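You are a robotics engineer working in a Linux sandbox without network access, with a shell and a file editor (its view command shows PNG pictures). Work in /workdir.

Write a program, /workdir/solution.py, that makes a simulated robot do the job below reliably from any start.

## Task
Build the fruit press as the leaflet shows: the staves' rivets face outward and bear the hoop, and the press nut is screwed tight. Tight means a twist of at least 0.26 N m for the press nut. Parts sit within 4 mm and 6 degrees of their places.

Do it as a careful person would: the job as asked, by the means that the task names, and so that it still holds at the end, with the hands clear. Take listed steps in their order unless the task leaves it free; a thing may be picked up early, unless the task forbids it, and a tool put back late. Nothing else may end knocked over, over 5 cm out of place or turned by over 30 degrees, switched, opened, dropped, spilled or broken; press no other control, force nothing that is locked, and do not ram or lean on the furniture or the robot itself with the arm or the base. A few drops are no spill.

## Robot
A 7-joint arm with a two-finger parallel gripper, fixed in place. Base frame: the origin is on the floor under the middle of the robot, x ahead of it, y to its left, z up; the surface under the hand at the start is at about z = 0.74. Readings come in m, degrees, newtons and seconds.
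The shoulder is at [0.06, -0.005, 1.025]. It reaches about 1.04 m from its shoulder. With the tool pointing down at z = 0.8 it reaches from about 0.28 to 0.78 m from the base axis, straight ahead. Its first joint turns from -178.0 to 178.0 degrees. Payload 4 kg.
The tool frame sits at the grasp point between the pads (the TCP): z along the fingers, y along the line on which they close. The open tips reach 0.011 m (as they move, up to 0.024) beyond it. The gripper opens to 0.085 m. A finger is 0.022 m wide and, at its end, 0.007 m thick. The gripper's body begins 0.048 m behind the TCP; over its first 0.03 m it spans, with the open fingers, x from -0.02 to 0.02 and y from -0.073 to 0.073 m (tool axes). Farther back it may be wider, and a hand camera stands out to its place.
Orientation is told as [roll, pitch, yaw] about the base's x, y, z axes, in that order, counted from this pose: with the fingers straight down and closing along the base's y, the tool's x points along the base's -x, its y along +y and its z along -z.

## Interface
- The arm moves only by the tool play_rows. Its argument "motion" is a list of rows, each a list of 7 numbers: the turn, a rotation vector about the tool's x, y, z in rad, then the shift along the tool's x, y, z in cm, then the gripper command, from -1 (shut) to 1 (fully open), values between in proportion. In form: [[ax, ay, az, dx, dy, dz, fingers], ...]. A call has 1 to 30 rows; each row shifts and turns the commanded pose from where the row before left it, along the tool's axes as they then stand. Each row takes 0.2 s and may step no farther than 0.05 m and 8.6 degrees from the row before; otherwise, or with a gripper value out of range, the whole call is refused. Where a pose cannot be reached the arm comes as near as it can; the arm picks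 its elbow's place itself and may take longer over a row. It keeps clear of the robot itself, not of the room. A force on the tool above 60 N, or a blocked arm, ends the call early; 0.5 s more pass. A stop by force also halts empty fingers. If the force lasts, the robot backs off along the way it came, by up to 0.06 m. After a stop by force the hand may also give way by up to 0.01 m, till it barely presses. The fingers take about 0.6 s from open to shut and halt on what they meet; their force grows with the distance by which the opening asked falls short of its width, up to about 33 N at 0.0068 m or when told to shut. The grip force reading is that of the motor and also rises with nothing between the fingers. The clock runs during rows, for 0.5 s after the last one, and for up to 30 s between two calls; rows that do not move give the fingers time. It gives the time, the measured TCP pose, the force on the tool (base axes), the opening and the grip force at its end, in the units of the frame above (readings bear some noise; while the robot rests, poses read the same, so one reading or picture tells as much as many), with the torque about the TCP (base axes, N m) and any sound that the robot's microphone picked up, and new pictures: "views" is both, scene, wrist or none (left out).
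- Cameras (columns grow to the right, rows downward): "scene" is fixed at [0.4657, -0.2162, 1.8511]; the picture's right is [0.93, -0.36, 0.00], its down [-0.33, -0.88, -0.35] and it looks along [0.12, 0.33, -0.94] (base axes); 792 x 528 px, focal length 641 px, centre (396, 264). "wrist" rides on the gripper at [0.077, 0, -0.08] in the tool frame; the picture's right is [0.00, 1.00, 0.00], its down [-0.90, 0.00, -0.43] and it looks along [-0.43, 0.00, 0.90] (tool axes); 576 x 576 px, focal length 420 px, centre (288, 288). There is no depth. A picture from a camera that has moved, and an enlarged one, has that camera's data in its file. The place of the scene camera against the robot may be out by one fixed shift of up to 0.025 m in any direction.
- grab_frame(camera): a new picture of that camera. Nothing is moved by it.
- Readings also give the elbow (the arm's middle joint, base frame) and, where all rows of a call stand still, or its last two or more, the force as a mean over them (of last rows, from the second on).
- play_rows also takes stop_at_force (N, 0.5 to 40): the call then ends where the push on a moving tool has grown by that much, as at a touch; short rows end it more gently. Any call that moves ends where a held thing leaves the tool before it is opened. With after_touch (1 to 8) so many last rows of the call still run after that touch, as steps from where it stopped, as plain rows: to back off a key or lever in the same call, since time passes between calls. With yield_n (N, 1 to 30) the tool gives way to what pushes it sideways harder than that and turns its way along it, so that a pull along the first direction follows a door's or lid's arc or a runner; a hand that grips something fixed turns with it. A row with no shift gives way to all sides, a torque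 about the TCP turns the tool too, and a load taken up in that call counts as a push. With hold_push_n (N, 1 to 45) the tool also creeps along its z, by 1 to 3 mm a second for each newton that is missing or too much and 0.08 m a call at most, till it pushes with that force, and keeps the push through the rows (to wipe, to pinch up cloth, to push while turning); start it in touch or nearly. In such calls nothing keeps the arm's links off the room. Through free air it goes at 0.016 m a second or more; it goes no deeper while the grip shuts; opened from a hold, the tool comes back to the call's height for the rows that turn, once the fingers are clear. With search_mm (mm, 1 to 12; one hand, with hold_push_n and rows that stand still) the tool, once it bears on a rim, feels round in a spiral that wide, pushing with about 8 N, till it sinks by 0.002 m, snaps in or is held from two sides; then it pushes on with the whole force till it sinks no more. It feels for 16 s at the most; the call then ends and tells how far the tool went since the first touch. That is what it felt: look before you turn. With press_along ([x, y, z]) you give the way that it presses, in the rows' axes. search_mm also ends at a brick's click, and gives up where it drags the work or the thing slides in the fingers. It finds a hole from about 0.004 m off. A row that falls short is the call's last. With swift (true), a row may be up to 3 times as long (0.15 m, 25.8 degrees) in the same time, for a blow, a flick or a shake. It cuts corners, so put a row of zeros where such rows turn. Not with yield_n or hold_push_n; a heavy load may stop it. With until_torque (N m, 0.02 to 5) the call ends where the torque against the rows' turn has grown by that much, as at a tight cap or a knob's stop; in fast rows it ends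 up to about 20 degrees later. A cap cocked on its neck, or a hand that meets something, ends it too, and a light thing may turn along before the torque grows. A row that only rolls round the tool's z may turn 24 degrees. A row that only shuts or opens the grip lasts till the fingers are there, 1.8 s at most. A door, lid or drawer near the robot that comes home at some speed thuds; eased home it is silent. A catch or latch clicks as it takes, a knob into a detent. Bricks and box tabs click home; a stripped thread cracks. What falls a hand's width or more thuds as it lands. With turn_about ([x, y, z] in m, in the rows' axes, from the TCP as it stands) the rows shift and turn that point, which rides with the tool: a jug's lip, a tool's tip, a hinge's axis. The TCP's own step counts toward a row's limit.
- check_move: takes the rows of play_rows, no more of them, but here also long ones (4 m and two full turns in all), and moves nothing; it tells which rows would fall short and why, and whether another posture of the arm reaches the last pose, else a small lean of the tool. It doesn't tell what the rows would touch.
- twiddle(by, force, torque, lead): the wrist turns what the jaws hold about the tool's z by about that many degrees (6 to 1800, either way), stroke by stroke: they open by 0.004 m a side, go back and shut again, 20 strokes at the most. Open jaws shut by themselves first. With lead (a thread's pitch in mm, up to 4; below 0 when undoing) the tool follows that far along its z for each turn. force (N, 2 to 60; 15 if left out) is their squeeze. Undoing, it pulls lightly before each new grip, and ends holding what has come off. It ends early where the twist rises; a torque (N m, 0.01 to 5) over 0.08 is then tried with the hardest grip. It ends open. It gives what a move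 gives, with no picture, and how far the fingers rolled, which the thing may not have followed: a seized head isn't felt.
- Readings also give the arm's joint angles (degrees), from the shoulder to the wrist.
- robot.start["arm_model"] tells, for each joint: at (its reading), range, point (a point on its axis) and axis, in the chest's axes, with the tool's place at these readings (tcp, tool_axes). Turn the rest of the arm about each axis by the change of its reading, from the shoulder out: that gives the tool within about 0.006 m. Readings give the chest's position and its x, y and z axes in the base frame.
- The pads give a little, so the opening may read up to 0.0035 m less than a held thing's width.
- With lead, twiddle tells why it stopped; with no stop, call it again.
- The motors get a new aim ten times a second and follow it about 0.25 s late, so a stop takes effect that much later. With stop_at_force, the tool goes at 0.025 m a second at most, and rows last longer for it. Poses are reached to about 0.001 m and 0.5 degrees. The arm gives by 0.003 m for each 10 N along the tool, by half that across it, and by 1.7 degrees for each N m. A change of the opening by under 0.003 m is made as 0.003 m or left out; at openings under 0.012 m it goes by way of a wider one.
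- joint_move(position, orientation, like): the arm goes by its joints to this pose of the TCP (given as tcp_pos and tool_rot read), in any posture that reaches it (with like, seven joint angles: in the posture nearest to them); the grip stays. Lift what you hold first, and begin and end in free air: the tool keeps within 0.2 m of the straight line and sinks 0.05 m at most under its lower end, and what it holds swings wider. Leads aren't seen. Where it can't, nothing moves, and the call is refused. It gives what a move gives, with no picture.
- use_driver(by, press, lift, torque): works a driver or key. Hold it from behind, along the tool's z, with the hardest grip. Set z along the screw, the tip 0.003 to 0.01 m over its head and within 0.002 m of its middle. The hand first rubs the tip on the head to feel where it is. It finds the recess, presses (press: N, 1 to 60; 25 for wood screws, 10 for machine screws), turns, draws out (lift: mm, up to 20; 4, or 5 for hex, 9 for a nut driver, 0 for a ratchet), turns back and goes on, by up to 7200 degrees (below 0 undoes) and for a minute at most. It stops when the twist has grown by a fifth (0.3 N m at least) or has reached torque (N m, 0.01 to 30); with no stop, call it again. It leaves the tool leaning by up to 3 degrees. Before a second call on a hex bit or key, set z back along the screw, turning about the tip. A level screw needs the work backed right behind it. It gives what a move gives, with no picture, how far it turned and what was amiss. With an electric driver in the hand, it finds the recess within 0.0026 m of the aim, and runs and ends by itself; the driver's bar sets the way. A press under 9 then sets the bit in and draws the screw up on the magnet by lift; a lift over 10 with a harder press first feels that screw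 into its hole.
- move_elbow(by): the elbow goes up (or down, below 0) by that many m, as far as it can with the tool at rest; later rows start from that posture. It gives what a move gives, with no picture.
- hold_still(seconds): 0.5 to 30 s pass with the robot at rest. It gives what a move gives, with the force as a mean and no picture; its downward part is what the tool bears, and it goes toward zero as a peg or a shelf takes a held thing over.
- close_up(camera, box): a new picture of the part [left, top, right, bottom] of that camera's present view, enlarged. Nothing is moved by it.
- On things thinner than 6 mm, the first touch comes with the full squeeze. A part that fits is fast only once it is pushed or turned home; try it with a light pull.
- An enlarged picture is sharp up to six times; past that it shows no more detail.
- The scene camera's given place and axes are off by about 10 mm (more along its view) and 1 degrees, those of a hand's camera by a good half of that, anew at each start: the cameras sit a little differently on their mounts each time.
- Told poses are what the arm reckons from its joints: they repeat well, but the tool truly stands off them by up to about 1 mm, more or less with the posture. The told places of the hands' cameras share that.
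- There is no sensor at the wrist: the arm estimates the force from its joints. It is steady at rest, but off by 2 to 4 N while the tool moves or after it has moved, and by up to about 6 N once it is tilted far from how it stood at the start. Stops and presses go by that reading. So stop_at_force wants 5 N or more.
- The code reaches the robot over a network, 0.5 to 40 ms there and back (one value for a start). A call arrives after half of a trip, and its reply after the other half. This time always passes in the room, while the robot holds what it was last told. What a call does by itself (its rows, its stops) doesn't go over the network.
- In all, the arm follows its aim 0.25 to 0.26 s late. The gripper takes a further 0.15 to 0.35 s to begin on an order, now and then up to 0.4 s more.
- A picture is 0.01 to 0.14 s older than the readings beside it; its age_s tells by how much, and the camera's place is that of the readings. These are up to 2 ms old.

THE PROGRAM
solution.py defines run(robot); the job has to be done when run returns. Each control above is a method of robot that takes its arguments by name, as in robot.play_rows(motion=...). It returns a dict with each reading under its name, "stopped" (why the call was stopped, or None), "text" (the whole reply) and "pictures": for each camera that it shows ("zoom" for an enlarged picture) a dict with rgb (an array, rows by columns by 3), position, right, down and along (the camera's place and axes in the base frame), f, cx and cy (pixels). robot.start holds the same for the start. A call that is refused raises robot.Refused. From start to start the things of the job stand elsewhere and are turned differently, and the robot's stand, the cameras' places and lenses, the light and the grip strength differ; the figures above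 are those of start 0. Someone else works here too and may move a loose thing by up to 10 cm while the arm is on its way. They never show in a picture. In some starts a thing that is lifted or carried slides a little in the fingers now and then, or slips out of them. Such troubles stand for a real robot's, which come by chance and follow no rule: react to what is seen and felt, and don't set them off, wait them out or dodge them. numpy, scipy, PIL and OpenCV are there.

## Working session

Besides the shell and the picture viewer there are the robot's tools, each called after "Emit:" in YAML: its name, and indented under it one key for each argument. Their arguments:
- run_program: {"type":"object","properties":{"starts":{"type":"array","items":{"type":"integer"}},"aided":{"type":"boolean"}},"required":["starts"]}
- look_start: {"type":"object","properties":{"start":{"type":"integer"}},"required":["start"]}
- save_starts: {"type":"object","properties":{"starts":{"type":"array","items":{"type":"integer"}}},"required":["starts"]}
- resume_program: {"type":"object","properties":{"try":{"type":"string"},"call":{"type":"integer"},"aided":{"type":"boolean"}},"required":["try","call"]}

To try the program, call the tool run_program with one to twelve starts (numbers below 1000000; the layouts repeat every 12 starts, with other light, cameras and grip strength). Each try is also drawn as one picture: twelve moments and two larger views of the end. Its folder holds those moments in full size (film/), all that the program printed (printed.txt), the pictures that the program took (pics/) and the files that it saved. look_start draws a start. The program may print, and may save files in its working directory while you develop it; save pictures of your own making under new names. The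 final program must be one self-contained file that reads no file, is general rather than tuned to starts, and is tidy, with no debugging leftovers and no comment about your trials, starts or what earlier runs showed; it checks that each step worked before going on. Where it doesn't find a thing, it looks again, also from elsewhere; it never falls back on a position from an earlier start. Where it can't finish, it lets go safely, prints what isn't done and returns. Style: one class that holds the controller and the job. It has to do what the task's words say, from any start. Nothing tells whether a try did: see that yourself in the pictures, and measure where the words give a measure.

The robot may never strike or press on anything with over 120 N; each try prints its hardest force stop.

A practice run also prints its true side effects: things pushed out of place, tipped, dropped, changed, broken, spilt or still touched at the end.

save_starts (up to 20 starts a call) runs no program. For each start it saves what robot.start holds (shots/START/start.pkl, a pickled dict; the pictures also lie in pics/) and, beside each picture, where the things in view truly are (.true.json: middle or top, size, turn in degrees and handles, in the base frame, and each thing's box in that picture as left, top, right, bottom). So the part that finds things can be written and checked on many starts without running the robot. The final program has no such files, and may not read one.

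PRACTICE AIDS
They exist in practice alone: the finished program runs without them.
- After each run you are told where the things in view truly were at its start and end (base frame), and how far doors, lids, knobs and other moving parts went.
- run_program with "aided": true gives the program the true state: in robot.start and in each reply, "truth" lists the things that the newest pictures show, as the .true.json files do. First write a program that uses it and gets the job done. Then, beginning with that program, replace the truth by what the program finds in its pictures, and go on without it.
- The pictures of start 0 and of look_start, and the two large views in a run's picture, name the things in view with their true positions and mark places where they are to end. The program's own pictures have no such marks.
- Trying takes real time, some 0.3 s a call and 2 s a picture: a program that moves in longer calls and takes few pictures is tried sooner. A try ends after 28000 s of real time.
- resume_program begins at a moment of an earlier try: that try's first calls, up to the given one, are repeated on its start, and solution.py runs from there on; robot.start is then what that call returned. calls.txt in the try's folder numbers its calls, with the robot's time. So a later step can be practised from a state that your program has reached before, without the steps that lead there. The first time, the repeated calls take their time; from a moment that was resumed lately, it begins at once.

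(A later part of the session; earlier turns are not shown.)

```bash
cd /workdir && ls && wc -l src/* && ls runs | tail -20
```

```text
data
dev
mont.py
pics
runs
shots
solution.py
src
start0
tmp
    92 src/10_math.py
   104 src/20_shapes.py
   159 src/25_things.py
   205 src/30_vision.py
   128 src/32_search.py
    22 src/34_find.py
   397 src/36_parts.py
    96 src/40_arm.py
   257 src/45_grasps.py
   374 src/50_class.py
   314 src/55_plan.py
   298 src/60_act.py
   123 src/70_job.py
  2569 total
029_start71
030_start55
031_start49
031_start50
031_start52
031_start53
031_start54
031_start60
032_start61
032_start62
032_start63
032_start64
032_start68
032_start69
033_start65
033_start66
033_start67
033_start70
033_start72
033_start83
```

```bash
cd /workdir && cat src/36_parts*
```

```text
def board_tint(views, press):
    """The log colour of the bare grey board."""
    spots = apply(press, [(x, y, BOARD) for x in steps(0.42, 0.02) for y in steps(0.14, 0.02) if np.hypot(x, y) > 0.13])
    seen = [(view, project(view, spots)[0]) for view in views]
    return np.median(np.concatenate([sample(view.light, pixels[in_sight(view, pixels)]) for view, pixels in seen]), 0)


def in_sight(view, pixels, margin=2):
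    return within(view, pixels, margin) & (sample(hand_mask(view), pixels) > 0)


def showing(views, point, most=12):
    """The views that have the point in sight, the sharpest first."""
    scales = []
    for view in views:
        pixel, depth = project(view, point[None])
        scales.append((view.f / depth * in_sight(view, pixel, 10))[0])
    return [views[k] for k in np.argsort(scales)[::-1][:most] if scales[k] > 0]


def finish_mask(view, finish):
    """Where a view shows this finish."""
    if finish not in view.maps:
        red, green, blue = np.moveaxis(cv2.GaussianBlur(view.light, (0, 0), 0.8) - view.grey, 2, 0)
        warm, yellow = red - green, green - blue
        if finish == 'dotted':
            grey = view.light.mean(2)
            size = int(view.f * 0.017) // 2 * 2 + 1
            strokes = [np.ones((1, size)), np.ones((size, 1)), np.eye(size - 2), np.eye(size - 2)[::-1]]
            pit = np.min([cv2.morphologyEx(grey, cv2.MORPH_BLACKHAT, k.astype(np.uint8)) for k in strokes], 0)
            dots = (pit > 0.1) & (pit >= cv2.dilate(pit, np.ones((3, 3), np.uint8))) & (warm < 0.36)
            mask = cv2.boxFilter(dots.astype(np.float32), -1, (3 * size, 3 * size), normalize=False) > 2.5
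        else:
            mask = {'pale wood': (warm > 0.12) & (warm < 0.45) & (yellow > 0.17) & (green > -1.15),
                    'brown wood': (warm > 0.24) & (warm < 0.56) & (yellow > 0.14) & (green < -0.1),
                    'wood': (warm > 0.1) & (yellow > 0.1), 'red': warm > 0.44,
                    'iron': (np.abs(warm) < 0.17) & (np.abs(yellow) < 0.17) & (green < -0.3),
                    'brass': (warm > 0.06) & (warm < 0.36) & (yellow > 0.22)}[finish]
        view.maps[finish] = mask.astype(np.uint8)
    return view.maps[finish]


def likeness(finish, views, points, blockers=None, trust=0.0):
    """For each row of points, the share of their sightings that show this finish."""
    total, count = np.full(len(points), float(trust)), np.full(len(points), 1e-3 + trust)
    for view in views:
        rows = np.flatnonzero(within(view, project(view, points.mean(1))[0], -60))
        pixels = project(view, points[rows])[0]
        seen = in_sight(view, pixels)
        if blockers is not None:
            seen[seen] = ~hidden(points[rows][seen], view.eye[:3, 3], blockers)
        total[rows] += (sample(finish_mask(view, finish), pixels) * seen).sum(1)
        count[rows] += seen.sum(1)
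    return total / count


def segments(view, press):
    """The straight edges of a view that lie over the table: the rays to their ends and the normals of their planes."""
    if 'segments' not in view.maps:
        detector = cv2.createLineSegmentDetector(cv2.LSD_REFINE_STD, 0.8, 0.6, 1.0)
        found = detector.detect(np.ascontiguousarray(view.rgb[..., 0]))[0]
        ends = np.zeros((0, 2, 2)) if found is None else found.reshape(-1, 2, 2).astype(float)
        middles, along = ends.mean(1), ends[:, 1] - ends[:, 0]
        spots = on_level(view, middles, press[2, 3] + BOARD)
        length = np.linalg.norm(along, axis=1) * project(view, spots)[1] / view.f
        local = apply(inv(press), spots)
        keep = (length > 0.013) & (sample(hand_mask(view), middles) > 0)
        keep &= (np.abs(local[:, :2] - (0, 0.07)) < (0.75, 0.36)).all(1)
        across = unit(along[:, ::-1] * (1, -1)) * 2.5
        sides = sample(view.light, np.stack([middles + across, middles - across]))
        keep &= (sides[..., 0] - sides[..., 2]).max(0) > 0.35
        ends = rays(view, ends[keep])
        view.maps['segments'] = ends, unit(np.cross(ends[:, 0], ends[:, 1]))
    return view.maps['segments']


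def crossings(a, b, press):
    """The lines in space, as pairs of ends, that an edge of the view a and one of the view b may both show."""
    (ends_a, planes_a), (ends_b, planes_b) = segments(a, press), segments(b, press)
    from_a, from_b = a.eye[:3, 3], b.eye[:3, 3]
    depths = (planes_b @ (from_b - from_a)) / (ends_a @ planes_b.T + 1e-12)
    heights = from_a[2] + depths * ends_a[..., 2:] - press[2, 3]
    fine = ((heights > TABLE - 12 * MM) & (heights < 0.1)).all(1) & (np.abs(planes_a @ planes_b.T) < 0.96)
    i, j = np.nonzero(fine)
    line = from_a + depths[i, :, j][..., None] * ends_a[i]
    other_depths = (planes_a[i] @ (from_a - from_b))[:, None] / (dot(ends_b[j], planes_a[i, None]) + 1e-12)
    other = from_b + ends_b[j] * other_depths[..., None]
    length, way = np.linalg.norm(line[:, 1] - line[:, 0], axis=1), unit(line[:, 1] - line[:, 0])
    low, high = np.sort(dot(other - line[:, :1], way[:, None]), 1).T
    shared, whole = np.minimum(high, length) - np.maximum(low, 0), np.maximum(high, length) - np.minimum(low, 0)
    keep = (shared > 0.014) & (shared > 0.55 * whole) & (whole < 0.12)
    span = np.c_[np.minimum(low, 0), np.maximum(high, length)]
    return (line[:, :1] + span[..., None] * way[:, None])[keep]


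def mean_support(views, points, tangents, tolerance, facing=None):
    """Edge support over all views for each row of points; facing(eye) tells which of them can be seen from there."""
    total, count = np.zeros(len(points)), np.full(len(points), 0.8 * points.shape[1])
    for view in views:
        rows = np.flatnonzero(within(view, project(view, points.mean(1))[0], -30))
        if len(rows):
            value, seen = support(view, points[rows], tangents[rows], tolerance)
            weight = seen if facing is None else seen * facing(view.eye[:3, 3], rows)
            total[rows] += (value * weight).sum(1)
            count[rows] += weight.sum(1)
    return total / count


def lines_in_space(views, press, known, most):
    """The best supported straight edges that are not those of the known shapes."""
    pairs = itertools.combinations(views, 2)
    lines = np.concatenate([np.zeros((0, 2, 3))] + [crossings(a, b, press) for a, b in pairs])
    if not len(lines):
        return []
    way, length = unit(lines[:, 1] - lines[:, 0]), np.linalg.norm(lines[:, 1] - lines[:, 0], axis=1)
    points = lines[:, :1] + (lines[:, 1:] - lines[:, :1]) * np.linspace(0.08, 0.92, 5)[:, None]
    apart_from_known = cKDTree(known.cloud).query(points, distance_upper_bound=4.5 * MM)[0]
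    keep = np.isinf(apart_from_known).mean(1) > 0.3
    lines, way, length, points = lines[keep], way[keep], length[keep], points[keep]
    worth = mean_support(views, points, np.broadcast_to(way[:, None], points.shape), 0.8 * MM)
    worth = worth * (worth > 0.17) * np.sqrt(length)
    chosen = []
    while len(chosen) < most and len(worth) and worth.max() > 0:
        k = np.argmax(worth)
        chosen.append(lines[k])
        offset = lines - lines[k].mean(0)
        along = offset @ way[k]
        beside = np.linalg.norm(offset - along[..., None] * way[k], axis=2).max(1)
        worth[(beside < 4 * MM) & (np.abs(along.mean(1)) < 0.5 * length[k] + 0.25 * length)] = 0
    return chosen


def box_support(views, centres, axes, half, tolerance):
    """Edge support of many boxes of one size; the rows of axes are each box's own axes."""
    spots, ways, faces = [], [], []
    for k, i, j in itertools.product(range(3), (-1, 1), (-1, 1)):
        n1, n2 = i * np.eye(3)[(k + 1) % 3], j * np.eye(3)[(k + 2) % 3]
        count = int(np.clip(round(half[k] / 0.011), 1, 4))
        for along in (np.arange(count) + 0.5) / count * 2 - 1:
            spots.append((n1 + n2) * (half - 0.4 * MM) + np.eye(3)[k] * half * along)
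            ways.append(np.eye(3)[k])
            faces.append((n1, n2))
    spots, faces = np.array(spots), np.array(faces)

    def facing(eye, rows):
        look = unit((axes[rows] @ (eye - centres[rows])[..., None])[..., 0])
        return np.maximum(look @ faces[:, 0].T, look @ faces[:, 1].T) > 0.15

    return mean_support(views, centres[:, None] + spots @ axes, np.array(ways) @ axes, tolerance, facing)


def boxes_on(line, half, edges, press):
    """Centres and axes of the boxes above the ground that have the line in an edge along one of the given axes."""
    way, length = unit(line[1] - line[0]), np.linalg.norm(line[1] - line[0])
    level = unit(np.cross(way, Z if abs(way[2]) < 0.9 else X))
    centres, axes = [np.zeros((0, 3))], [np.zeros((0, 3, 3))]
    for k in edges:
        spare = 2 * half[k] - length
        if -8 * MM < spare < 1.45 * half[k]:
            slides = np.linspace(-spare / 2, spare / 2, 1 if spare < 5 * MM else 2 if spare < 12 * MM else 4)
            roll, hand, slide = (g.reshape(-1, 1) for g in np.meshgrid(np.arange(24) * np.pi / 12, (-1, 1), slides))
            first = level * np.cos(roll) + np.cross(way, level) * np.sin(roll)
            second = np.cross(way, first)
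            centres.append(line.mean(0) + way * slide + first * half[(k + 1) % 3] + hand * second * half[(k + 2) % 3])
            axes.append(np.roll(np.stack([np.broadcast_to(way, first.shape), first, second], 1), k, 1))
    centres, axes = np.concatenate(centres), np.concatenate(axes)
    tips = centres[:, None] + (np.array(list(itertools.product((-1, 1), repeat=3))) * half) @ axes
    lowest = np.where(apply(inv(press), tips)[..., 1] > TABLE_FRONT, tips[..., 2] - press[2, 3] - TABLE, 0).min(1)
    keep = (lowest > -5 * MM) & (lowest < 0.085) & (centres[:, 2] > ground(press, centres))
    return centres[keep], axes[keep]


def peaks(places, scores, radius, most):
    """Indices of the best scores, no two of them from places nearer than the radius, and not too many from one spot."""
    scores, chosen = scores.copy(), []
    while len(chosen) < most and len(scores) and scores.max() > 0:
        chosen.append(np.argmax(scores))
        away = np.linalg.norm(places - places[chosen[-1]], axis=1)
        scores *= (away >= radius) * np.where(away < 0.035, 0.88, 1.0)
    return chosen


def box_guesses(kind, lines, views, press, most):
    """Likely poses of staves or blocks along the lines."""
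    half = SHAPES[kind].boxes[0, 12:] + 0.7 * MM
    options = [boxes_on(line, half, (2,) if kind == 'stave' else (0, 1, 2), press) for line in lines]
    centres, axes = (np.concatenate(column) for column in zip((np.zeros((0, 3)), np.zeros((0, 3, 3))), *options))
    alike = likeness(FINISHES[kind], views, centres[:, None] + CORES[kind] @ axes)
    centres, axes, alike = centres[alike > 0.4], axes[alike > 0.4], alike[alike > 0.4]
    scores = box_support(views, centres, axes, half, 1.0 * MM) * alike
    return [pose(centres[k], axes[k].T) for k in peaks(centres, scores * (scores > 0.1), 5 * MM, most)]


def climb(s, T, views, blockers, tilt, reach):
    """Improves the pose of a shape by trying many small changes, ever finer."""
    chance = np.random.default_rng(0)
    for share in (1.0, 0.7, 0.45, 0.3, 0.2):
        twists = chance.uniform(-1, 1, (300, 6)) * share * np.array([tilt, tilt, tilt, reach, reach, 1.5 * reach])
        twists[0], twists[1:60, :3] = 0, 0
        T, _ = best_of(s, T, views, twists, max(1.0 * MM, 0.45 * share * reach), blockers)
    return T


def round_guesses(kind, cells, views, press, blockers, most):
    """Likely poses of a round part that stands or lies on one of the cells."""
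    s = SHAPES[kind]
    body = shape(wire=s.wire[:len(s.wire) - len(MARKS.get(kind, shape()).wire)], rods=s.rods[:1], drums=s.drums[:2])
    cells = np.c_[cells[:, :2], ground(press, cells)]
    cells = cells[likeness(FINISHES[kind], views, cells[:, None] + CORES[kind][:4] * (1, 1, 0) + 0.012 * Z) > 0.28]
    lying = [turn(Z, k * np.pi / 12) @ turn(Y, np.pi / 2) for k in range(12) if kind == 'drain tube']
    options = []
    for R, extra in itertools.product([np.eye(4)] + lying, (0, 0.008, 0.017)):
        here = placed(body, R)
        points, tangents, _ = outline(here, 9.0 * Z)
        keep = np.flatnonzero(~hidden(points, 9.0 * Z, here))
        keep = keep[np.linspace(0, len(keep) - 1, 20).astype(int)]
        centres = cells + (extra - apply(R, s.cloud)[:, 2].min()) * Z
        ways = np.broadcast_to(tangents[keep], (len(cells), 20, 3))
        scores = mean_support(views, centres[:, None] + points[keep], ways, 2 * MM)
        best = np.argsort(-scores)[:300]
        scores = scores[best] * likeness(FINISHES[kind], views, centres[best, None] + apply(R, CORES[kind]))
        options += [(scores[k], shift(*centres[best[k]]) @ R) for k in peaks(centres[best], scores, 0.02, most)]
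    guesses, tilt = [], min(0.45, 0.013 / np.linalg.norm(body.wire[:, :3], axis=1).max())
    for k in peaks(np.array([T[:3, 3] for _, T in options]), np.array([score for score, _ in options]), 0.012, most):
        T = options[k][1]
        near = showing(views, T[:3, 3], 9)
        if kind != 'press nut':
            T = climb(body, T, near, blockers, tilt, 0.006)
        if kind in MARKS:
            spins = np.c_[np.outer(rad(np.arange(0, 180, 2.5)), T[:3, 2]), np.zeros((72, 3))]
            T, _ = best_of(MARKS[kind], T, near, spins, (2.5 if kind == 'press nut' else 1.2) * MM)
        if kind == 'press nut':
            T = climb(MARKS[kind], T, near, blockers, 0.2, 0.008) @ shift(z=NUT_BAR)
            rolls = [T @ turn(X, a) @ shift(z=-NUT_BAR) for a in np.arange(24) * np.pi / 12]
            guesses += sorted(rolls, key=lambda T: -rate(body, T, near, twist_grid(), 1.5 * MM)[0])[:3]
        else:
            guesses.append(T)
    return guesses


def body_of(kind):
    """A part as far as it can be fitted without knowing which end of it is which."""
    return SLAT if kind == 'stave' else SHAPES[kind]


def edge_credit(kind, T, views, blockers, trust=0.0):
    """How well the edges in the views bear out a part at this pose, from 0 to 1.

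    trust is the credit if none is in sight. Either end of a stave counts for much."""
    here = placed(only(body_of(kind), 'wire', 'rods', 'balls', 'boxes', 'drums'), T)
    pulls = [edge_pulls(here, view, 0.8 * MM, blockers) for view in views]
    points, _, misses, clear = (np.concatenate(column) for column in zip(*pulls))
    values = np.minimum(clear / 0.45, 1) * np.exp(-0.5 * (misses / (0.7 * MM)) ** 2)
    total = (values.sum() + 12 * trust) / (len(values) + 12)
    if kind == 'stave':
        along = (points - T[:3, 3]) @ T[:3, 2]
        ends = [(values[end].sum() + 5 * total) / (end.sum() + 6) for end in (along > 0.0535, along < -0.0535)]
        total = 0.5 * total + 0.3 * min(ends) + 0.2 * max(ends)
    return total


def credit(kind, T, views, blockers):
    """The same, if the colour is right too."""
    alike = likeness(FINISHES[kind], views, apply(T, CORES[kind])[None], blockers)[0]
    return edge_credit(kind, T, views, blockers) * min(1.0, alike / 0.8)


def neighbours_of(T, views, blockers):
    """Other poses of a stave that share edges with this one: slid along its length, or across by one side."""
    ends = shape(wire=SLAT.wire[np.abs(SLAT.wire[:, 5]) < 0.5], boxes=SLAT.boxes)
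    slides = np.c_[np.zeros((61, 3)), np.outer(steps(0.045, 0.0015), T[:3, 2])]
    slid, _ = best_of(ends, T, views, slides, 0.8 * MM, blockers)
    rolls = [slid @ shift(x) @ turn(Z, a) @ shift(-x) for x in (-0.015, 0.015) for a in rad([-14, 14])]
    return [slid, slid @ shift(y=0.007), slid @ shift(y=-0.007)] + rolls


def gap_between(kind, T, solids):
    """From a part to the nearest of the solids; below zero where they overlap."""
    points = apply(T, body_of(kind).cloud)
    far = np.linalg.norm(solids.boxes[:, :3] - T[:3, 3], axis=1) - np.linalg.norm(solids.boxes[:, 12:], axis=1)
    near = shape(boxes=solids.boxes[far < 0.11], drums=solids.drums)
    return distances(points, near).min()


# The ways round that a stave may be, for all that its outline tells.
FLIPS = [np.eye(4), turn(Z, np.pi), turn(X, np.pi), turn(Y, np.pi)]


def rivet_places(T, beyond=MM, along=0.0):
    return np.array([apply(T @ flip, RIVET + beyond * Y + along * Z) for flip in FLIPS])


def read_rivet(stave, views, known):
    """Adds up what the views show for and against each way round of a stave, and turns its pose the likeliest way.

    A rivet is a dark grey spot between light flanks."""
    spots = np.array([rivet_places(stave.T, MM, along * MM) for along in (0, 9, -9, 13, -13)])
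    solids, signs = join(only(known, 'boxes', 'drums'), placed(only(SLAT, 'boxes'), stave.T)), stave.signs.copy()
    for view in views:
        pixels, depth = project(view, spots)
        colours = sample(view.light, pixels) - view.grey
        (red, green, _), flanks = colours[0].T, np.maximum(colours[1:3], colours[3:]).min(0)
        dark = np.minimum((-0.5 - green) / 0.25, (0.2 - red + green) / 0.1)
        distinct = np.clip(np.minimum((flanks[:, 1] - green - 0.25) / 0.35, (flanks[:, 0] + 0.4) / 0.15), 0, 1)
        seen = in_sight(view, pixels[0]) & ~hidden(spots[0], view.eye[:3, 3], solids, -1.5 * MM)
        signs += seen * np.clip(0.3 / depth[0], 1, 1.5) * np.clip(dark, -1.5, distinct)
    gaps = distances(rivet_places(stave.T, 3 * MM), known)
    best = np.argmax(signs + 0.4 * (np.abs(gaps) < 1.5 * MM) - np.clip(-gaps / MM - 1.5, 0, 1.2) + [0.1, 0, 0, 0])
    stave.T, stave.signs = stave.T @ FLIPS[best], np.clip(signs[np.arange(4) ^ best], -5, 5)
    stave.sure = signs[best] > max(2.5 + stave.signs[1:].max(), -0.5)


def candidate(kind, T, views, known, reaches=(2.5, 1.5, 1.0, 0.8)):
    """A part fitted to the views from the pose T."""
    near = showing(views, T[:3, 3]) or views
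    T, _ = fit(body_of(kind), T, near, reaches, known)
    return Record(kind=kind, T=T, views=near, credit=credit(kind, T, near, known), signs=np.zeros(4),
                  sure=kind != 'stave', fitted=False, inspected=False, moves=0, setbacks=0, searches=0)


def guided(kind, T):
    """Whether a part at this pose in the press's frame is in a rack's slot or on the spindle or pegs."""
    guides = {'stave': RACK_SLOTS, 'block': [(0, 32), (0, -32)], 'hoop': np.zeros((0, 2))}.get(kind, [(0, 0)])
    foot = T[:2, 3] - T[:2, 2] * np.sign(T[2, 2]) * 0.047 * (kind == 'stave')
    return abs(T[2, 2]) > 0.98 and np.linalg.norm(np.array(guides) * MM - foot, axis=1).min(initial=1) < 6 * MM


def detect(views, press, known, wanted, centre, reach, hints=(), least_credit=0.38):
    """The parts that the views show within reach (along, across the board) of the centre.

    known: the shapes that are not looked for; wanted: at most how many of each kind;
    hints: parts as they were last known, which may have moved only a little."""
    middle = apply(inv(press), centre)
    cells = apply(press, [(middle[0] + x, middle[1] + y, 0)
                          for x in steps(reach[0], 0.004) for y in steps(reach[1], 0.004)])
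    lines = lines_in_space(views, press, known, 260) if wanted.get('stave') or wanted.get('block') else []
    options, found = [], []
    for hint in hints:
        near = showing(views, hint.T[:3, 3], 8)
        starts = [climb(body_of(hint.kind), shift(z=z) @ hint.T, near, known, 0.2, 0.008) for z in (-0.012, 0, 0.012)]
        options += [candidate(hint.kind, T, views, known) for T in [hint.T] + starts]
    for kind, count in wanted.items():
        if count and kind in ('stave', 'block'):
            guesses = box_guesses(kind, lines, views, press, 24 + 10 * count)
        else:
            guesses = round_guesses(kind, cells, views, press, known, 5) if count else []
        options += [candidate(kind, T, views, known) for T in guesses]

    def worth(o):
        place, gap = apply(inv(press), o.T[:3, 3]), gap_between(o.kind, o.T, known)
        if (np.abs(place - middle)[:2] > reach).any() or place[1] < TABLE_FRONT or len(o.views) < 2:
            return 0
        if gap < -2.8 * MM and not guided(o.kind, inv(press) @ o.T):
            return 0
        if o.kind in ('stave', 'block') and (distances(apply(o.T, CORES[o.kind]), known) < MM).sum() > 2:
            return 0
        lacking = wanted[o.kind] > sum(p.kind == o.kind for p in found)
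        return o.credit * lacking * np.interp(gap, (3 * MM, 12 * MM), (1, 0.65))

    def promise(o):
        """A stave that fits poorly may do much better in one of the poses next to its own."""
        value = worth(o)
        return max(value, min(value + 0.15, 0.55)) if value and o.raw else value

    options = [changed(o, raw=o.kind == 'stave') for o in options]
    while options and max(values := [promise(o) for o in options]) >= least_credit:
        best = options[int(np.argmax(values))]
        options = [o for o, value in zip(options, values) if value and o is not best]
        if best.raw:
            for _ in range(2):
                rivals = [candidate('stave', T, views, known) for T in neighbours_of(best.T, best.views, known)]
                best = max([best] + rivals, key=worth)
            options.append(changed(best, raw=False))
            continue
        found.append(best)
        known = join(known, placed(body_of(best.kind), best.T))
        for o in options:
            if apart(o.T, best.T)[0] < 0.13 and worth(o):
                o.credit = credit(o.kind, o.T, o.views, known)
    for part in found:
        if part.kind == 'stave':
            read_rivet(part, part.views, known)
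    return found


def backdrop(views, press):
    """Walls round whatever large thing stands on the table behind the board, such as the leaflet."""
    grid = np.meshgrid(steps(0.8, 0.01), 0.33 + steps(0.15, 0.01), [TABLE], indexing='ij')
    spots, square = apply(press, np.stack(grid, -1)[:, :, 0]), np.ones((3, 3), np.uint8)
    margin = {'borderType': cv2.BORDER_CONSTANT, 'borderValue': 0}
    bare = likeness('pale wood', views, spots.reshape(-1, 1, 3)).reshape(spots.shape[:2]) > 0.4
    taken = cv2.morphologyEx((~bare).astype(np.uint8), cv2.MORPH_CLOSE, square)
    taken = cv2.dilate(cv2.morphologyEx(taken, cv2.MORPH_OPEN, np.ones((11, 9), np.uint8), **margin), square)
    walls, roof = spots[taken > cv2.erode(taken, square, **margin)], spots[::2, ::2][taken[::2, ::2] > 0] + 0.3 * Z
    return shape(cloud=np.concatenate([walls + z * Z for z in np.arange(0.005, 0.31, 0.015)] + [roof]))
```

```bash
cd /workdir && cat src/50_class* src/70_job*
```

```text
class PressBuilder:
    """Drives the arm and builds the fruit press."""

    def __init__(self, robot):
        self.robot = robot
        self.arm = arm_of(robot.start)
        self.reading = robot.start
        self.aim = self.tool
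        self.fingers = 1.0
        picture = robot.start['pictures']['wrist']
        self.told_axes = self.tool[:3, :3].T @ camera_pose(picture)[:3, :3]
        self.mount = inv(self.tool) @ camera_pose(picture)
        self.press = None
        self.drift = np.eye(4)
        self.surroundings = shape()
        self.parts = []
        self.held = None
        self.missing = []
        self.mishaps = []
        self.fresh_looks = 6
        self.located = self.reviewed = self.balked = self.tight = False
        self.views = []
        self.grey = 0.0
        self.settled = True
        self.lens = {'f': picture['f'], 'centre': np.array([picture['cx'], picture['cy']]),
                     'size': np.array(picture['rgb'].shape[1::-1])}

    # ------------------------------------------------------------ moving

    @property
    def tool(self):
        return tool_pose(self.reading)

    @property
    def base(self):
        """The pose of the press's base, which stands free on the board and may have drifted from where it was."""
        return self.press @ self.drift

    def play(self, poses, free=True, **options):
        """Runs through the poses; returns whether all were played. In free air the aim is trimmed to the readings."""
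        for i in range(0, len(poses), 30):
            batch = poses[i:i + 30]
            self.reading = self.robot.play_rows(motion=rows_for(self.aim, batch, self.fingers), **options)
            self.settled = False
            distance, angle = apart(batch[-1], self.tool)
            if self.reading['stopped'] or distance > 0.015 or angle > rad(3):
                self.aim = self.tool
                return False
            self.aim = batch[-1]
        if free:
            self.aim = nudged(self.aim, 0.25 * twist_between(self.aim, self.tool))
        return True

    def glide(self, T):
        """A straight move through free air."""
        return self.play(between(self.aim, T, 0.03))

    def settle(self):
        if not self.settled:
            self.reading, self.settled = self.robot.hold_still(seconds=0.5), True

    def inch(self, T, step, force=None):
        """A straight move that makes up for how far the arm stands off its aim; returns whether it went all the way."""
        poses = between(self.aim, nudged(T, twist_between(self.tool, self.aim)), step)
        return self.play(poses, free=False, **({'stop_at_force': force} if force else {}))

    def set_opening(self, opening):
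        self.fingers = float(np.clip(2 * opening / FULL_OPENING - 1, -1, 1))

    def grip(self, opening):
        self.set_opening(opening)
        self.play([self.aim], free=False)

    def fixtures(self):
        return join(placed(BASE, self.base), placed(BENCH, self.press))

    def world(self, but=()):
        """Everything that stands still, as one shape."""
        return join(self.fixtures(), self.surroundings, shapes_of(without(self.parts, [self.held, *but])))

    def load(self):
        """The solids that move with the tool."""
        hand = join(hand_at(self.reading['width']), hand_at((self.fingers + 1) / 2 * FULL_OPENING))
        if self.held:
            return join(hand, placed(only(SHAPES[self.held.kind], 'boxes', 'drums'), self.held.in_hand))
        return hand

    def joints(self, T):
        """The joint angles of the arm's simple model at a pose near the present one."""
        now = rad(self.reading['joint angles'])
        options = postures(self.arm, T, rad(steps(90, 3)))
        if options is None:
            return now
        options = np.r_[options, options * (1, 1, 1, 1, 1, -1, 1) + np.pi * np.array([0, 0, 0, 0, 1, 0, 1])]
        options += np.round((now - options) / (2 * np.pi)) * 2 * np.pi
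        return options[np.argmin(np.linalg.norm(options - now, axis=1))]

    def route(self, start, goal, solids, cloud):
        """Poses along a clear path between two postures, raised at the shoulder as far as needed; or None."""
        first, last = forward(self.arm, start)[0], forward(self.arm, goal)[0]
        ends = [(T, clearance(solids, T, cloud, self.press)) for T in (first, last)]
        for rise, ramp in ((0, 0.3), (0.12, 0.3), (0.24, 0.25), (0.24, 0.08), (0.4, 0.25), (0.4, 0.08), (0.6, 0.12)):
            def at(s):
                along = np.clip((s - 0.6 * (0.3 - ramp)) / (1 - 1.2 * (0.3 - ramp)), 0, 1)
                lift = rise * np.sin(np.pi / 2 * min(1, s / 0.3, (1 - s) / 0.3))
                return forward(self.arm, start + (goal - start) * along - lift * np.eye(7)[1])[0]

            poses, s, gap = [first], 0.0, ends[0][1]
            while s < 1 and len(poses) < 200:
                step = min(1 - s, 0.25)
                while True:
                    T = at(s + step)
                    excess = stride(poses[-1], T, np.clip(gap, 0.012, 0.045))
                    if excess <= 1:
                        break
                    step *= 0.93 / excess
                s, gap = s + step, clearance(solids, T, cloud, self.press)
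                poses.append(T)
                if gap < min([0.028] + [g - 0.002 + 0.15 * apart(T, end)[0] for end, g in ends]):
                    break
            else:
                if s >= 1:
                    return poses[1:]
        return None

    def escapes(self, T, solids, cloud):
        """Short straight ways from a pose into open space, each as a list of poses, the handiest first."""
        here, gap = posture(self.arm, T, LEAST_SPARE)[0], clearance(solids, T, cloud, self.press)
        ways = [(max(0.028 - gap, 0), [T])]
        for move in (0.035 * Z, -0.04 * T[:3, 2], 0.07 * Z, -0.08 * T[:3, 2], 0.12 * Z):
            poses = between(T, shift(*move) @ T, 0.018)
            gaps, there = [clearance(solids, P, cloud, self.press) for P in poses], posture(self.arm, poses[-1])[0]
            handy = there is not None and (here is None or effort(here, there) < 1.2)
            if handy and min(gaps) > min(gap - 3 * MM, 0.012):
                ways.append((max(0.028 - gaps[-1], 0) + 0.05 * np.linalg.norm(move), [T] + poses))
        return [poses for _, poses in sorted(ways, key=lambda way: way[0])]

    def path(self, T):
        """Poses along a clear path from the present aim to T."""
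        solids, cloud = self.load(), self.world().cloud
        ways = list(itertools.product(*[enumerate(self.escapes(end, solids, cloud)) for end in (self.aim, T)]))
        for (_, out), (_, back) in sorted(ways, key=lambda pair: pair[0][0] + pair[1][0])[:10]:
            poses = self.route(self.joints(out[-1]), posture(self.arm, back[-1], LEAST_SPARE)[0], solids, cloud)
            if poses:
                return out[1:] + between(out[-1], poses[0], 0.048, rad(8.5)) + poses[1:] + back[-2::-1]
        raise RuntimeError('there is no clear path')

    def sidestep(self):
        """Goes a little way toward the open space over the press, and so away from the robot's body, if it can."""
        way = unit(self.press[:3, 3] + 0.3 * Z - self.aim[:3, 3])
        poses, solids, cloud = between(self.aim, shift(*0.1 * way) @ self.aim, 0.02), self.load(), self.world().cloud
        self.play(list(itertools.takewhile(lambda T: self.reachable(T, solids, cloud, 0.02), poses)))

    def travel(self, T):
        """Goes to a pose by a clear path."""
        if posture(self.arm, T, LEAST_SPARE)[0] is None:
            raise RuntimeError('a pose is out of reach')
        for _ in range(3):
            if self.play(self.path(T)):
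                return
            if self.held:
                self.check_grip()
            if self.reading['stopped']:
                raise RuntimeError('the arm was stopped: ' + str(self.reading['stopped']))
            self.sidestep()
        raise RuntimeError('the arm falls short of a pose')

    def reachable(self, T, solids, cloud, margin):
        in_reach = posture(self.arm, T, LEAST_SPARE)[0] is not None
        return in_reach and clearance(solids, T, cloud, self.press, margin + MM) >= margin

    # ------------------------------------------------------------ looking

    def snap(self, box=None):
        """A wrist picture, or an enlarged part of it."""
        self.settle()
        if box is None:
            picture = self.robot.grab_frame(camera='wrist')['pictures']['wrist']
        else:
            picture = self.robot.close_up(camera='wrist', box=box)['pictures']['zoom']
        tool = pose(self.reading['tcp_pos'], camera_pose(picture)[:3, :3] @ self.told_axes.T)
        view = make_view(picture, tool @ self.mount, placed(hand_in_view(self.reading['width']), tool), self.grey)
        view.tool = tool
        return view

    def viewpoint(self, target, distance, azimuth, slant, roll):
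        """The tool pose that shows the target, above the fingers in the picture, from this direction."""
        out = bearing(azimuth) * np.sin(slant) + Z * np.cos(slant)
        eye = frame(target + out * distance, -out, bearing(azimuth - np.pi / 2)) @ turn(Z, roll) @ turn(X, rad(-9))
        return eye @ inv(self.mount)

    def visit(self, poses):
        """Goes to each pose that can be reached, the nearest first, and yields there."""
        left = [(T, posture(self.arm, T, LEAST_SPARE)[0]) for T in poses]
        while left:
            now = rad(self.reading['joint angles'])
            T, _ = left.pop(int(np.argmin([effort(now, q) for _, q in left])))
            try:
                self.travel(T)
            except RuntimeError:
                continue
            yield T

    def pictures_from(self, poses):
        return [self.snap() for _ in self.visit(poses)]

    def choose_views(self, points, aims, distance, count, slants=(30,), blockers=None, known=(), faces=None):
        """Up to count viewpoints that, with the known views, show the points from as many sides as can be.

        faces are the directions in which the points look, if they lie on flat faces."""
        sides = np.array([bearing(a) for a in np.arange(8) * np.pi / 4])

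        def worth(eye):
            local = apply(inv(eye), points)
            u, v = (local[:, :2] / np.maximum(local[:, 2:], 1e-3) * self.lens['f'] / self.lens['centre']).T
            seen = (np.abs(u) < 0.92) & (v > -0.92) & ((v < 0.15) | ((v < 0.75) & (np.abs(u) < 0.35)))
            if blockers is not None:
                seen &= ~hidden(points, eye[:3, 3], blockers)
            out = eye[:3, 3] - points
            sharp = np.minimum(distance / np.linalg.norm(out, axis=1), 1) ** 2
            if faces is not None:
                sharp *= np.clip(dot(unit(out), faces) / 0.3, 0.05, 1)
            return (seen * sharp)[:, None] * np.clip(0.25 + unit(out) @ sides.T / 0.5, 0.1, 1)

        options, azimuths, rolls = [], np.arange(10) * np.pi / 5, np.arange(4) * np.pi / 2
        for aim, azimuth, slant, roll in itertools.product(aims, azimuths, slants, rolls):
            T = self.viewpoint(aim, distance, azimuth, rad(slant), roll)
            q, strain = posture(self.arm, T)
            if q is not None and strain < 1.2:
                options.append((T, q, worth(T @ self.mount)))
        solids, cloud = self.load(), self.world().cloud
        have = sum((worth(view.eye) for view in known), np.zeros((len(points), 8)))
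        chosen, postures_so_far = [], [rad(self.reading['joint angles'])]
        while options and len(chosen) < count:
            gains = [(np.exp(-have) * (1 - np.exp(-w))).sum() / (1 + 0.12 * min(effort(q, p) for p in postures_so_far))
                     for _, q, w in options]
            for i in np.argsort(gains)[::-1]:
                T, q, w = options[i]
                options[i] = None
                if clearance(solids, T, cloud, self.press) > 0.03:
                    chosen.append(T)
                    postures_so_far.append(q)
                    have = have + w
                    break
            options = [option for option in options if option is not None]
        return chosen

    def locate_press(self):
        """Finds the press and, from several views of it, the wrist camera's true place on the hand."""
        picture = self.robot.start['pictures']['scene']
        scene = make_view(picture, camera_pose(picture))
        for guess in red_places(scene, TABLE_GUESS + 0.05) + [0.6 * bearing(a) for a in rad([0, 30, -30, 60, -60])]:
            self.press = shift(guess[0], guess[1], TABLE_GUESS - TABLE)
            self.surroundings = unexplored(self.press)
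            for _ in self.visit(self.choose_views(self.press[None, :3, 3], [self.press[:3, 3]], 0.48, 1, (15, 25))):
                ring, found = find_ring(self.snap(), self.press, 0.14)
                if found > 0.6 and self.measure_press(ring):
                    return True
        return False

    def measure_press(self, ring):
        """Looks at the ring from all round, fits the press and the camera's mount, and returns whether they agree."""
        self.press = pose(ring[:3, 3]) @ turn(Z, heading(ring[:3, 0]))
        self.surroundings = unexplored(self.press)
        centre, solids, cloud = self.press[:3, 3], self.load(), self.world().cloud
        back, poses = heading(-centre), []
        for azimuth, slant, roll in ((0, 40, 180), (-70, 32, 180), (70, 32, 180), (100, 32, 0), (-100, 32, 0),
                                     (180, 18, 0), (30, 30, 0)):
            options = [self.viewpoint(centre, distance, back + rad(azimuth), rad(slant - less), rad(roll))
                       for distance in (0.36, 0.41) for less in (0, 12)]
            poses += [T for T in options if self.reachable(T, solids, cloud, 0.03)][:1]
        views, rings, wide = [], [], []
        for _ in self.visit(poses):
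            wide.append(self.snap())
            view = self.snap(zoom_box(wide[-1], centre, 0.115))
            ring, found = find_ring(view, self.press, 0.028)
            if found > 0.6:
                views.append(view)
                rings.append(ring)
        if len(views) < 4:
            return False
        T, mount = rough_mount(views, rings, self.mount)
        T, mount = calibrate(RING, T, views, mount, (3, 2.5, 2, 1.5, 1.2, 1, 0.8))
        for view in wide:
            view.eye = view.tool @ mount
        turns = [T @ turn(Z, k * np.pi / 5) for k in range(10)]
        T = max(turns, key=lambda T: rate(join(RACKS, BOARD_EDGE), T, wide, np.zeros((1, 6)), 1.5 * MM)[0])
        self.press, self.mount = calibrate(join(BASE, BENCH), T, views + wide, mount, (1.5, 1.2, 1, 0.8, 0.7))
        self.views = wide
        return all(fit(RING, self.press, [view], (0.8,), give=[1e-5] * 6)[1] > 0.7 for view in views)

    def survey(self):
        """Takes pictures of the board and the table round it from many sides, and finds in them what is missing."""
        points = apply(self.press, [(x, y, BOARD) for x in steps(0.55, 0.05) for y in steps(0.25, 0.05) + 0.04
                                    if x < 0.05 or (y < 0.2 and round(x / 0.05) % 2)])
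        aims = apply(self.press, [(x, y, BOARD) for x in steps(0.45, 0.15) for y in (-0.1, 0.04, 0.18)])
        views, self.views = self.views, []
        views += self.pictures_from(self.choose_views(points, aims, 0.40, 22 - len(views), known=views))
        self.grey = board_tint(views, self.press)
        for view in views:
            view.grey = self.grey
        picture = self.robot.grab_frame(camera='scene')['pictures']['scene']
        scene = make_view(picture, camera_pose(picture))
        scene.grey = board_tint([scene], self.press)
        self.surroundings = backdrop(views + [scene], self.press)
        self.take_stock(views, apply(self.press, (0, 0.06, 0)), (0.62, 0.28), 0.38)

    def look_round(self, centre, radius, count):
        """Takes pictures of a spot from several sides and brings what is known of the parts there up to date."""
        points = centre + radius * np.array([(x, y, 0) for x in steps(0.8, 0.4) for y in steps(0.8, 0.4)])
        poses = self.choose_views(points, [centre], 0.22 + radius, count, (20, 35, 50), self.world())
        self.take_stock(self.pictures_from(poses), centre, (radius + 0.03, radius + 0.03), 0.48)

    def inspect(self, stave):
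        """Looks at a stave's faces till it is sure where the rivet is."""
        stave.inspected, blockers = True, join(self.world([stave]), placed(SLAT, stave.T))
        open_ways = stave.signs > stave.signs[0] - 3
        heads, faces = rivet_places(stave.T)[open_ways], np.array([stave.T @ flip for flip in FLIPS])[open_ways, :3, 1]
        for _ in self.visit(self.choose_views(heads, [stave.T[:3, 3]], 0.25, 4, (15, 30, 50), blockers, faces=faces)):
            self.confirm(stave, self.snap())
            if stave.sure:
                return

    def fitted(self, *kinds):
        """The parts that are in their places; only those of some kinds, if any are given."""
        return [p for p in self.parts if p.fitted and (p.kind in kinds or not kinds)]

    def loose(self):
        return [p for p in self.parts if not p.fitted]

    def lacking(self):
        return {kind: count - sum(p.kind == kind for p in self.parts) for kind, count in COUNTS.items()}

    def lose(self, part):
        """Takes a part off the list of those whose places are known."""
        self.parts = without(self.parts, [part])
        self.missing.append(part)
        self.held = None if part is self.held else self.held

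    def follow_base(self, views):
        """Notes where the base and the parts in it have gone, if the views clearly show that it has been nudged."""
        blockers, shifts = shapes_of(self.parts), steps(0.009, 0.0015)
        T, _ = best_of(RING, self.base, views, twist_grid(rz=rad(steps(6, 1.5)), x=shifts, y=shifts), MM, blockers)
        T, found = fit(RING, T, views, (2, 1.2, 0.8), blockers, (1e-5, 1e-5, 0.02, 0.002, 0.002, 1e-5))
        if found > max(0.5, 0.12 + fit(RING, self.base, views, (0.8,), blockers, [1e-5] * 6)[1]):
            for part in self.fitted():
                part.T = T @ inv(self.base) @ part.T
            self.drift = inv(self.press) @ T

    def take_stock(self, views, centre, reach, least_credit):
        """Checks the loose parts round the centre against new views, and looks in them for the lacking parts."""
        self.follow_base(views)
        for part in list(self.parts):
            if not part.fitted and (np.abs(self.press[:3, :2].T @ (part.T[:3, 3] - centre)) < reach).all():
                seen = candidate(part.kind, part.T, views, self.world([part]))
                if seen.credit > 0.45 and len(seen.views) > 2:
                    part.T, part.views = seen.T, seen.views[:6]
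                elif len(showing(views, part.T[:3, 3])) > 2:
                    self.lose(part)
        hints = self.missing + [Record(kind=p.kind, T=T) for p in self.missing if p.kind == self.due() != 'stave'
                                for T in self.seats(p.kind)]
        found = detect(views, self.press, self.world(), self.lacking(), centre, reach, hints, least_credit)
        for part in found:
            former = min([p for p in self.missing if p.kind == part.kind], key=lambda p: apart(p.T, part.T)[0],
                         default=None)
            if former:
                self.missing = without(self.missing, [former])
                part.moves, part.setbacks = former.moves, former.setbacks
            part.fitted, part.views = self.in_place(part), part.views[:6]
        self.parts += found
        for view in views:
            view.maps.clear()

    # ------------------------------------------------------------ the job

    def unfinished(self):
        """The kinds of parts that are not all in their places, in the leaflet's order."""
        return [kind for kind, count in COUNTS.items() if len(self.fitted(kind)) < count]

    def due(self):
        """The kind of part whose turn it is; None once all are fitted."""
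        return next(iter(self.unfinished()), None)

    def search(self, part):
        """Looks for a part round the place where it was last, ever farther out."""
        part.searches += 1
        if part.searches > 2:
            return self.survey()
        place = np.r_[part.T[:2, 3], min(part.T[2, 3], ground(self.press, part.T[:3, 3]) + 0.04)]
        self.look_round(place, 0.03 + 0.08 * part.searches, 3 + 3 * part.searches)

    def make_room(self, parts):
        """A move that takes another loose part out of the way of these, or of the press."""
        spots = np.array([p.T[:3, 3] for p in parts] + [self.press[:3, 3]])

        def far(part):
            return np.linalg.norm(spots - part.T[:3, 3], axis=1).min()

        others = sorted((p for p in without(self.loose(), parts) if p.moves < 3 and far(p) < 0.16), key=far)
        return next(filter(None, (self.next_move([p], False) for p in others)), None)

    def refit(self, part, views):
        """Fits a part in the press afresh, from where it was left and from other poses that it may well have."""
        known, give, starts = self.world([part]), (0.02,) * 3 + (0.001,) * 3, [part.T]
        if part.kind == 'stave':
            starts.append(min(self.seats('stave'), key=lambda T: apart(part.T, T)[0]))
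        if part.kind == 'block':
            starts += [self.base @ turn(Z, angle) @ inv(self.base) @ part.T for angle in rad([4, -4, -8, -12])]
        fits = [fit(body_of(part.kind), start, views, (2, 1.2, 0.8), known, give)[0] for start in starts]
        credits = [edge_credit(part.kind, T, views, known, 0.7) for T in fits]
        part.credit, part.T = max(credits), fits[np.argmax(credits)]
        if part.kind == 'stave':
            read_rivet(part, views, known)

    def review(self):
        """Looks at the press from all sides and checks afresh what can be seen of the parts in it."""
        staves = np.array([p.T for p in self.fitted('stave')])
        heads = np.array([apply(T, RIVET + 4 * MM * Y) for T in staves])
        poses = self.choose_views(heads, [heads.mean(0)], 0.32, 5, (20, 35, 50), self.world(), faces=staves[:, :3, 1])
        views = self.pictures_from(poses)
        self.reviewed = True
        self.follow_base(views)
        for part in self.fitted():
            self.refit(part, views)
        for part in self.fitted():
            part.fitted = self.in_place(part)
            if part.credit < 0.3:
                self.lose(part)

    def advance(self):
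        """Does the next thing that brings the job on; returns False if it is done or nothing more can be done."""
        kind = self.due()
        loose = [p for p in self.loose() if p.kind == kind]
        sought = [p for p in self.missing if p.searches < (3 if loose or p.kind != kind else 5)]
        doubtful = [p for p in loose if not p.sure and not p.inspected and abs(p.T[2, 2]) > 0.98]
        if self.held:
            self.put(self.refuge())
        elif self.balked:
            self.balked = False
            self.look_round(self.base[:3, 3], 0.1, 5)
        elif not self.reviewed and (kind == 'hoop' or self.tight):
            self.review()
        elif self.tight:
            return False
        elif kind is None:
            self.screw(self.fitted('press nut')[0])
        elif sought:
            self.search(sought[0])
        elif doubtful:
            self.inspect(doubtful[0])
        elif loose and (move := self.next_move(loose) or self.make_room(loose) or next(self.pushes(loose[0]), None)):
            self.make(move)
        elif self.fresh_looks:
            self.fresh_looks -= 1
            self.located = self.located or self.locate_press()
            if self.located:
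                self.survey()
        else:
            return False
        return True

    def let_go(self):
        """Lowers the held part till it rests on something, leaves it there, and draws the hand back."""
        self.inch(shift(z=-0.3) @ self.tool, 0.005, 8)
        self.held.T = self.tool @ self.held.in_hand
        self.lose(self.held)
        self.release()

    def get_clear(self, setbacks):
        """After several setbacks in a row, raises the hand a little, and at last gets rid of what it holds."""
        if self.held and setbacks > 7:
            self.let_go()
        elif setbacks % 4 == 3:
            self.inch(shift(z=0.04) @ self.tool, 0.005, 8)

    def build(self):
        """Fits the parts in the leaflet's order and tightens the nut, going on after whatever goes wrong."""
        setbacks = 0
        for step in range(MOST_STEPS + 3):
            try:
                self.get_clear(setbacks)
                if (step >= MOST_STEPS and not self.held) or not self.advance():
                    break
                setbacks = 0
            except Exception as trouble:
                print('Setback:', trouble)
                setbacks += 1
        if self.held:
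            self.let_go()
        undone = [f'{kind} not in place' for kind in self.unfinished()] + ['press nut not tight'] * (not self.tight)
        print('Not done: ' + ', '.join(undone) if undone else 'The press is built and its nut is tight.')


def run(robot):
    PressBuilder(robot).build()
```

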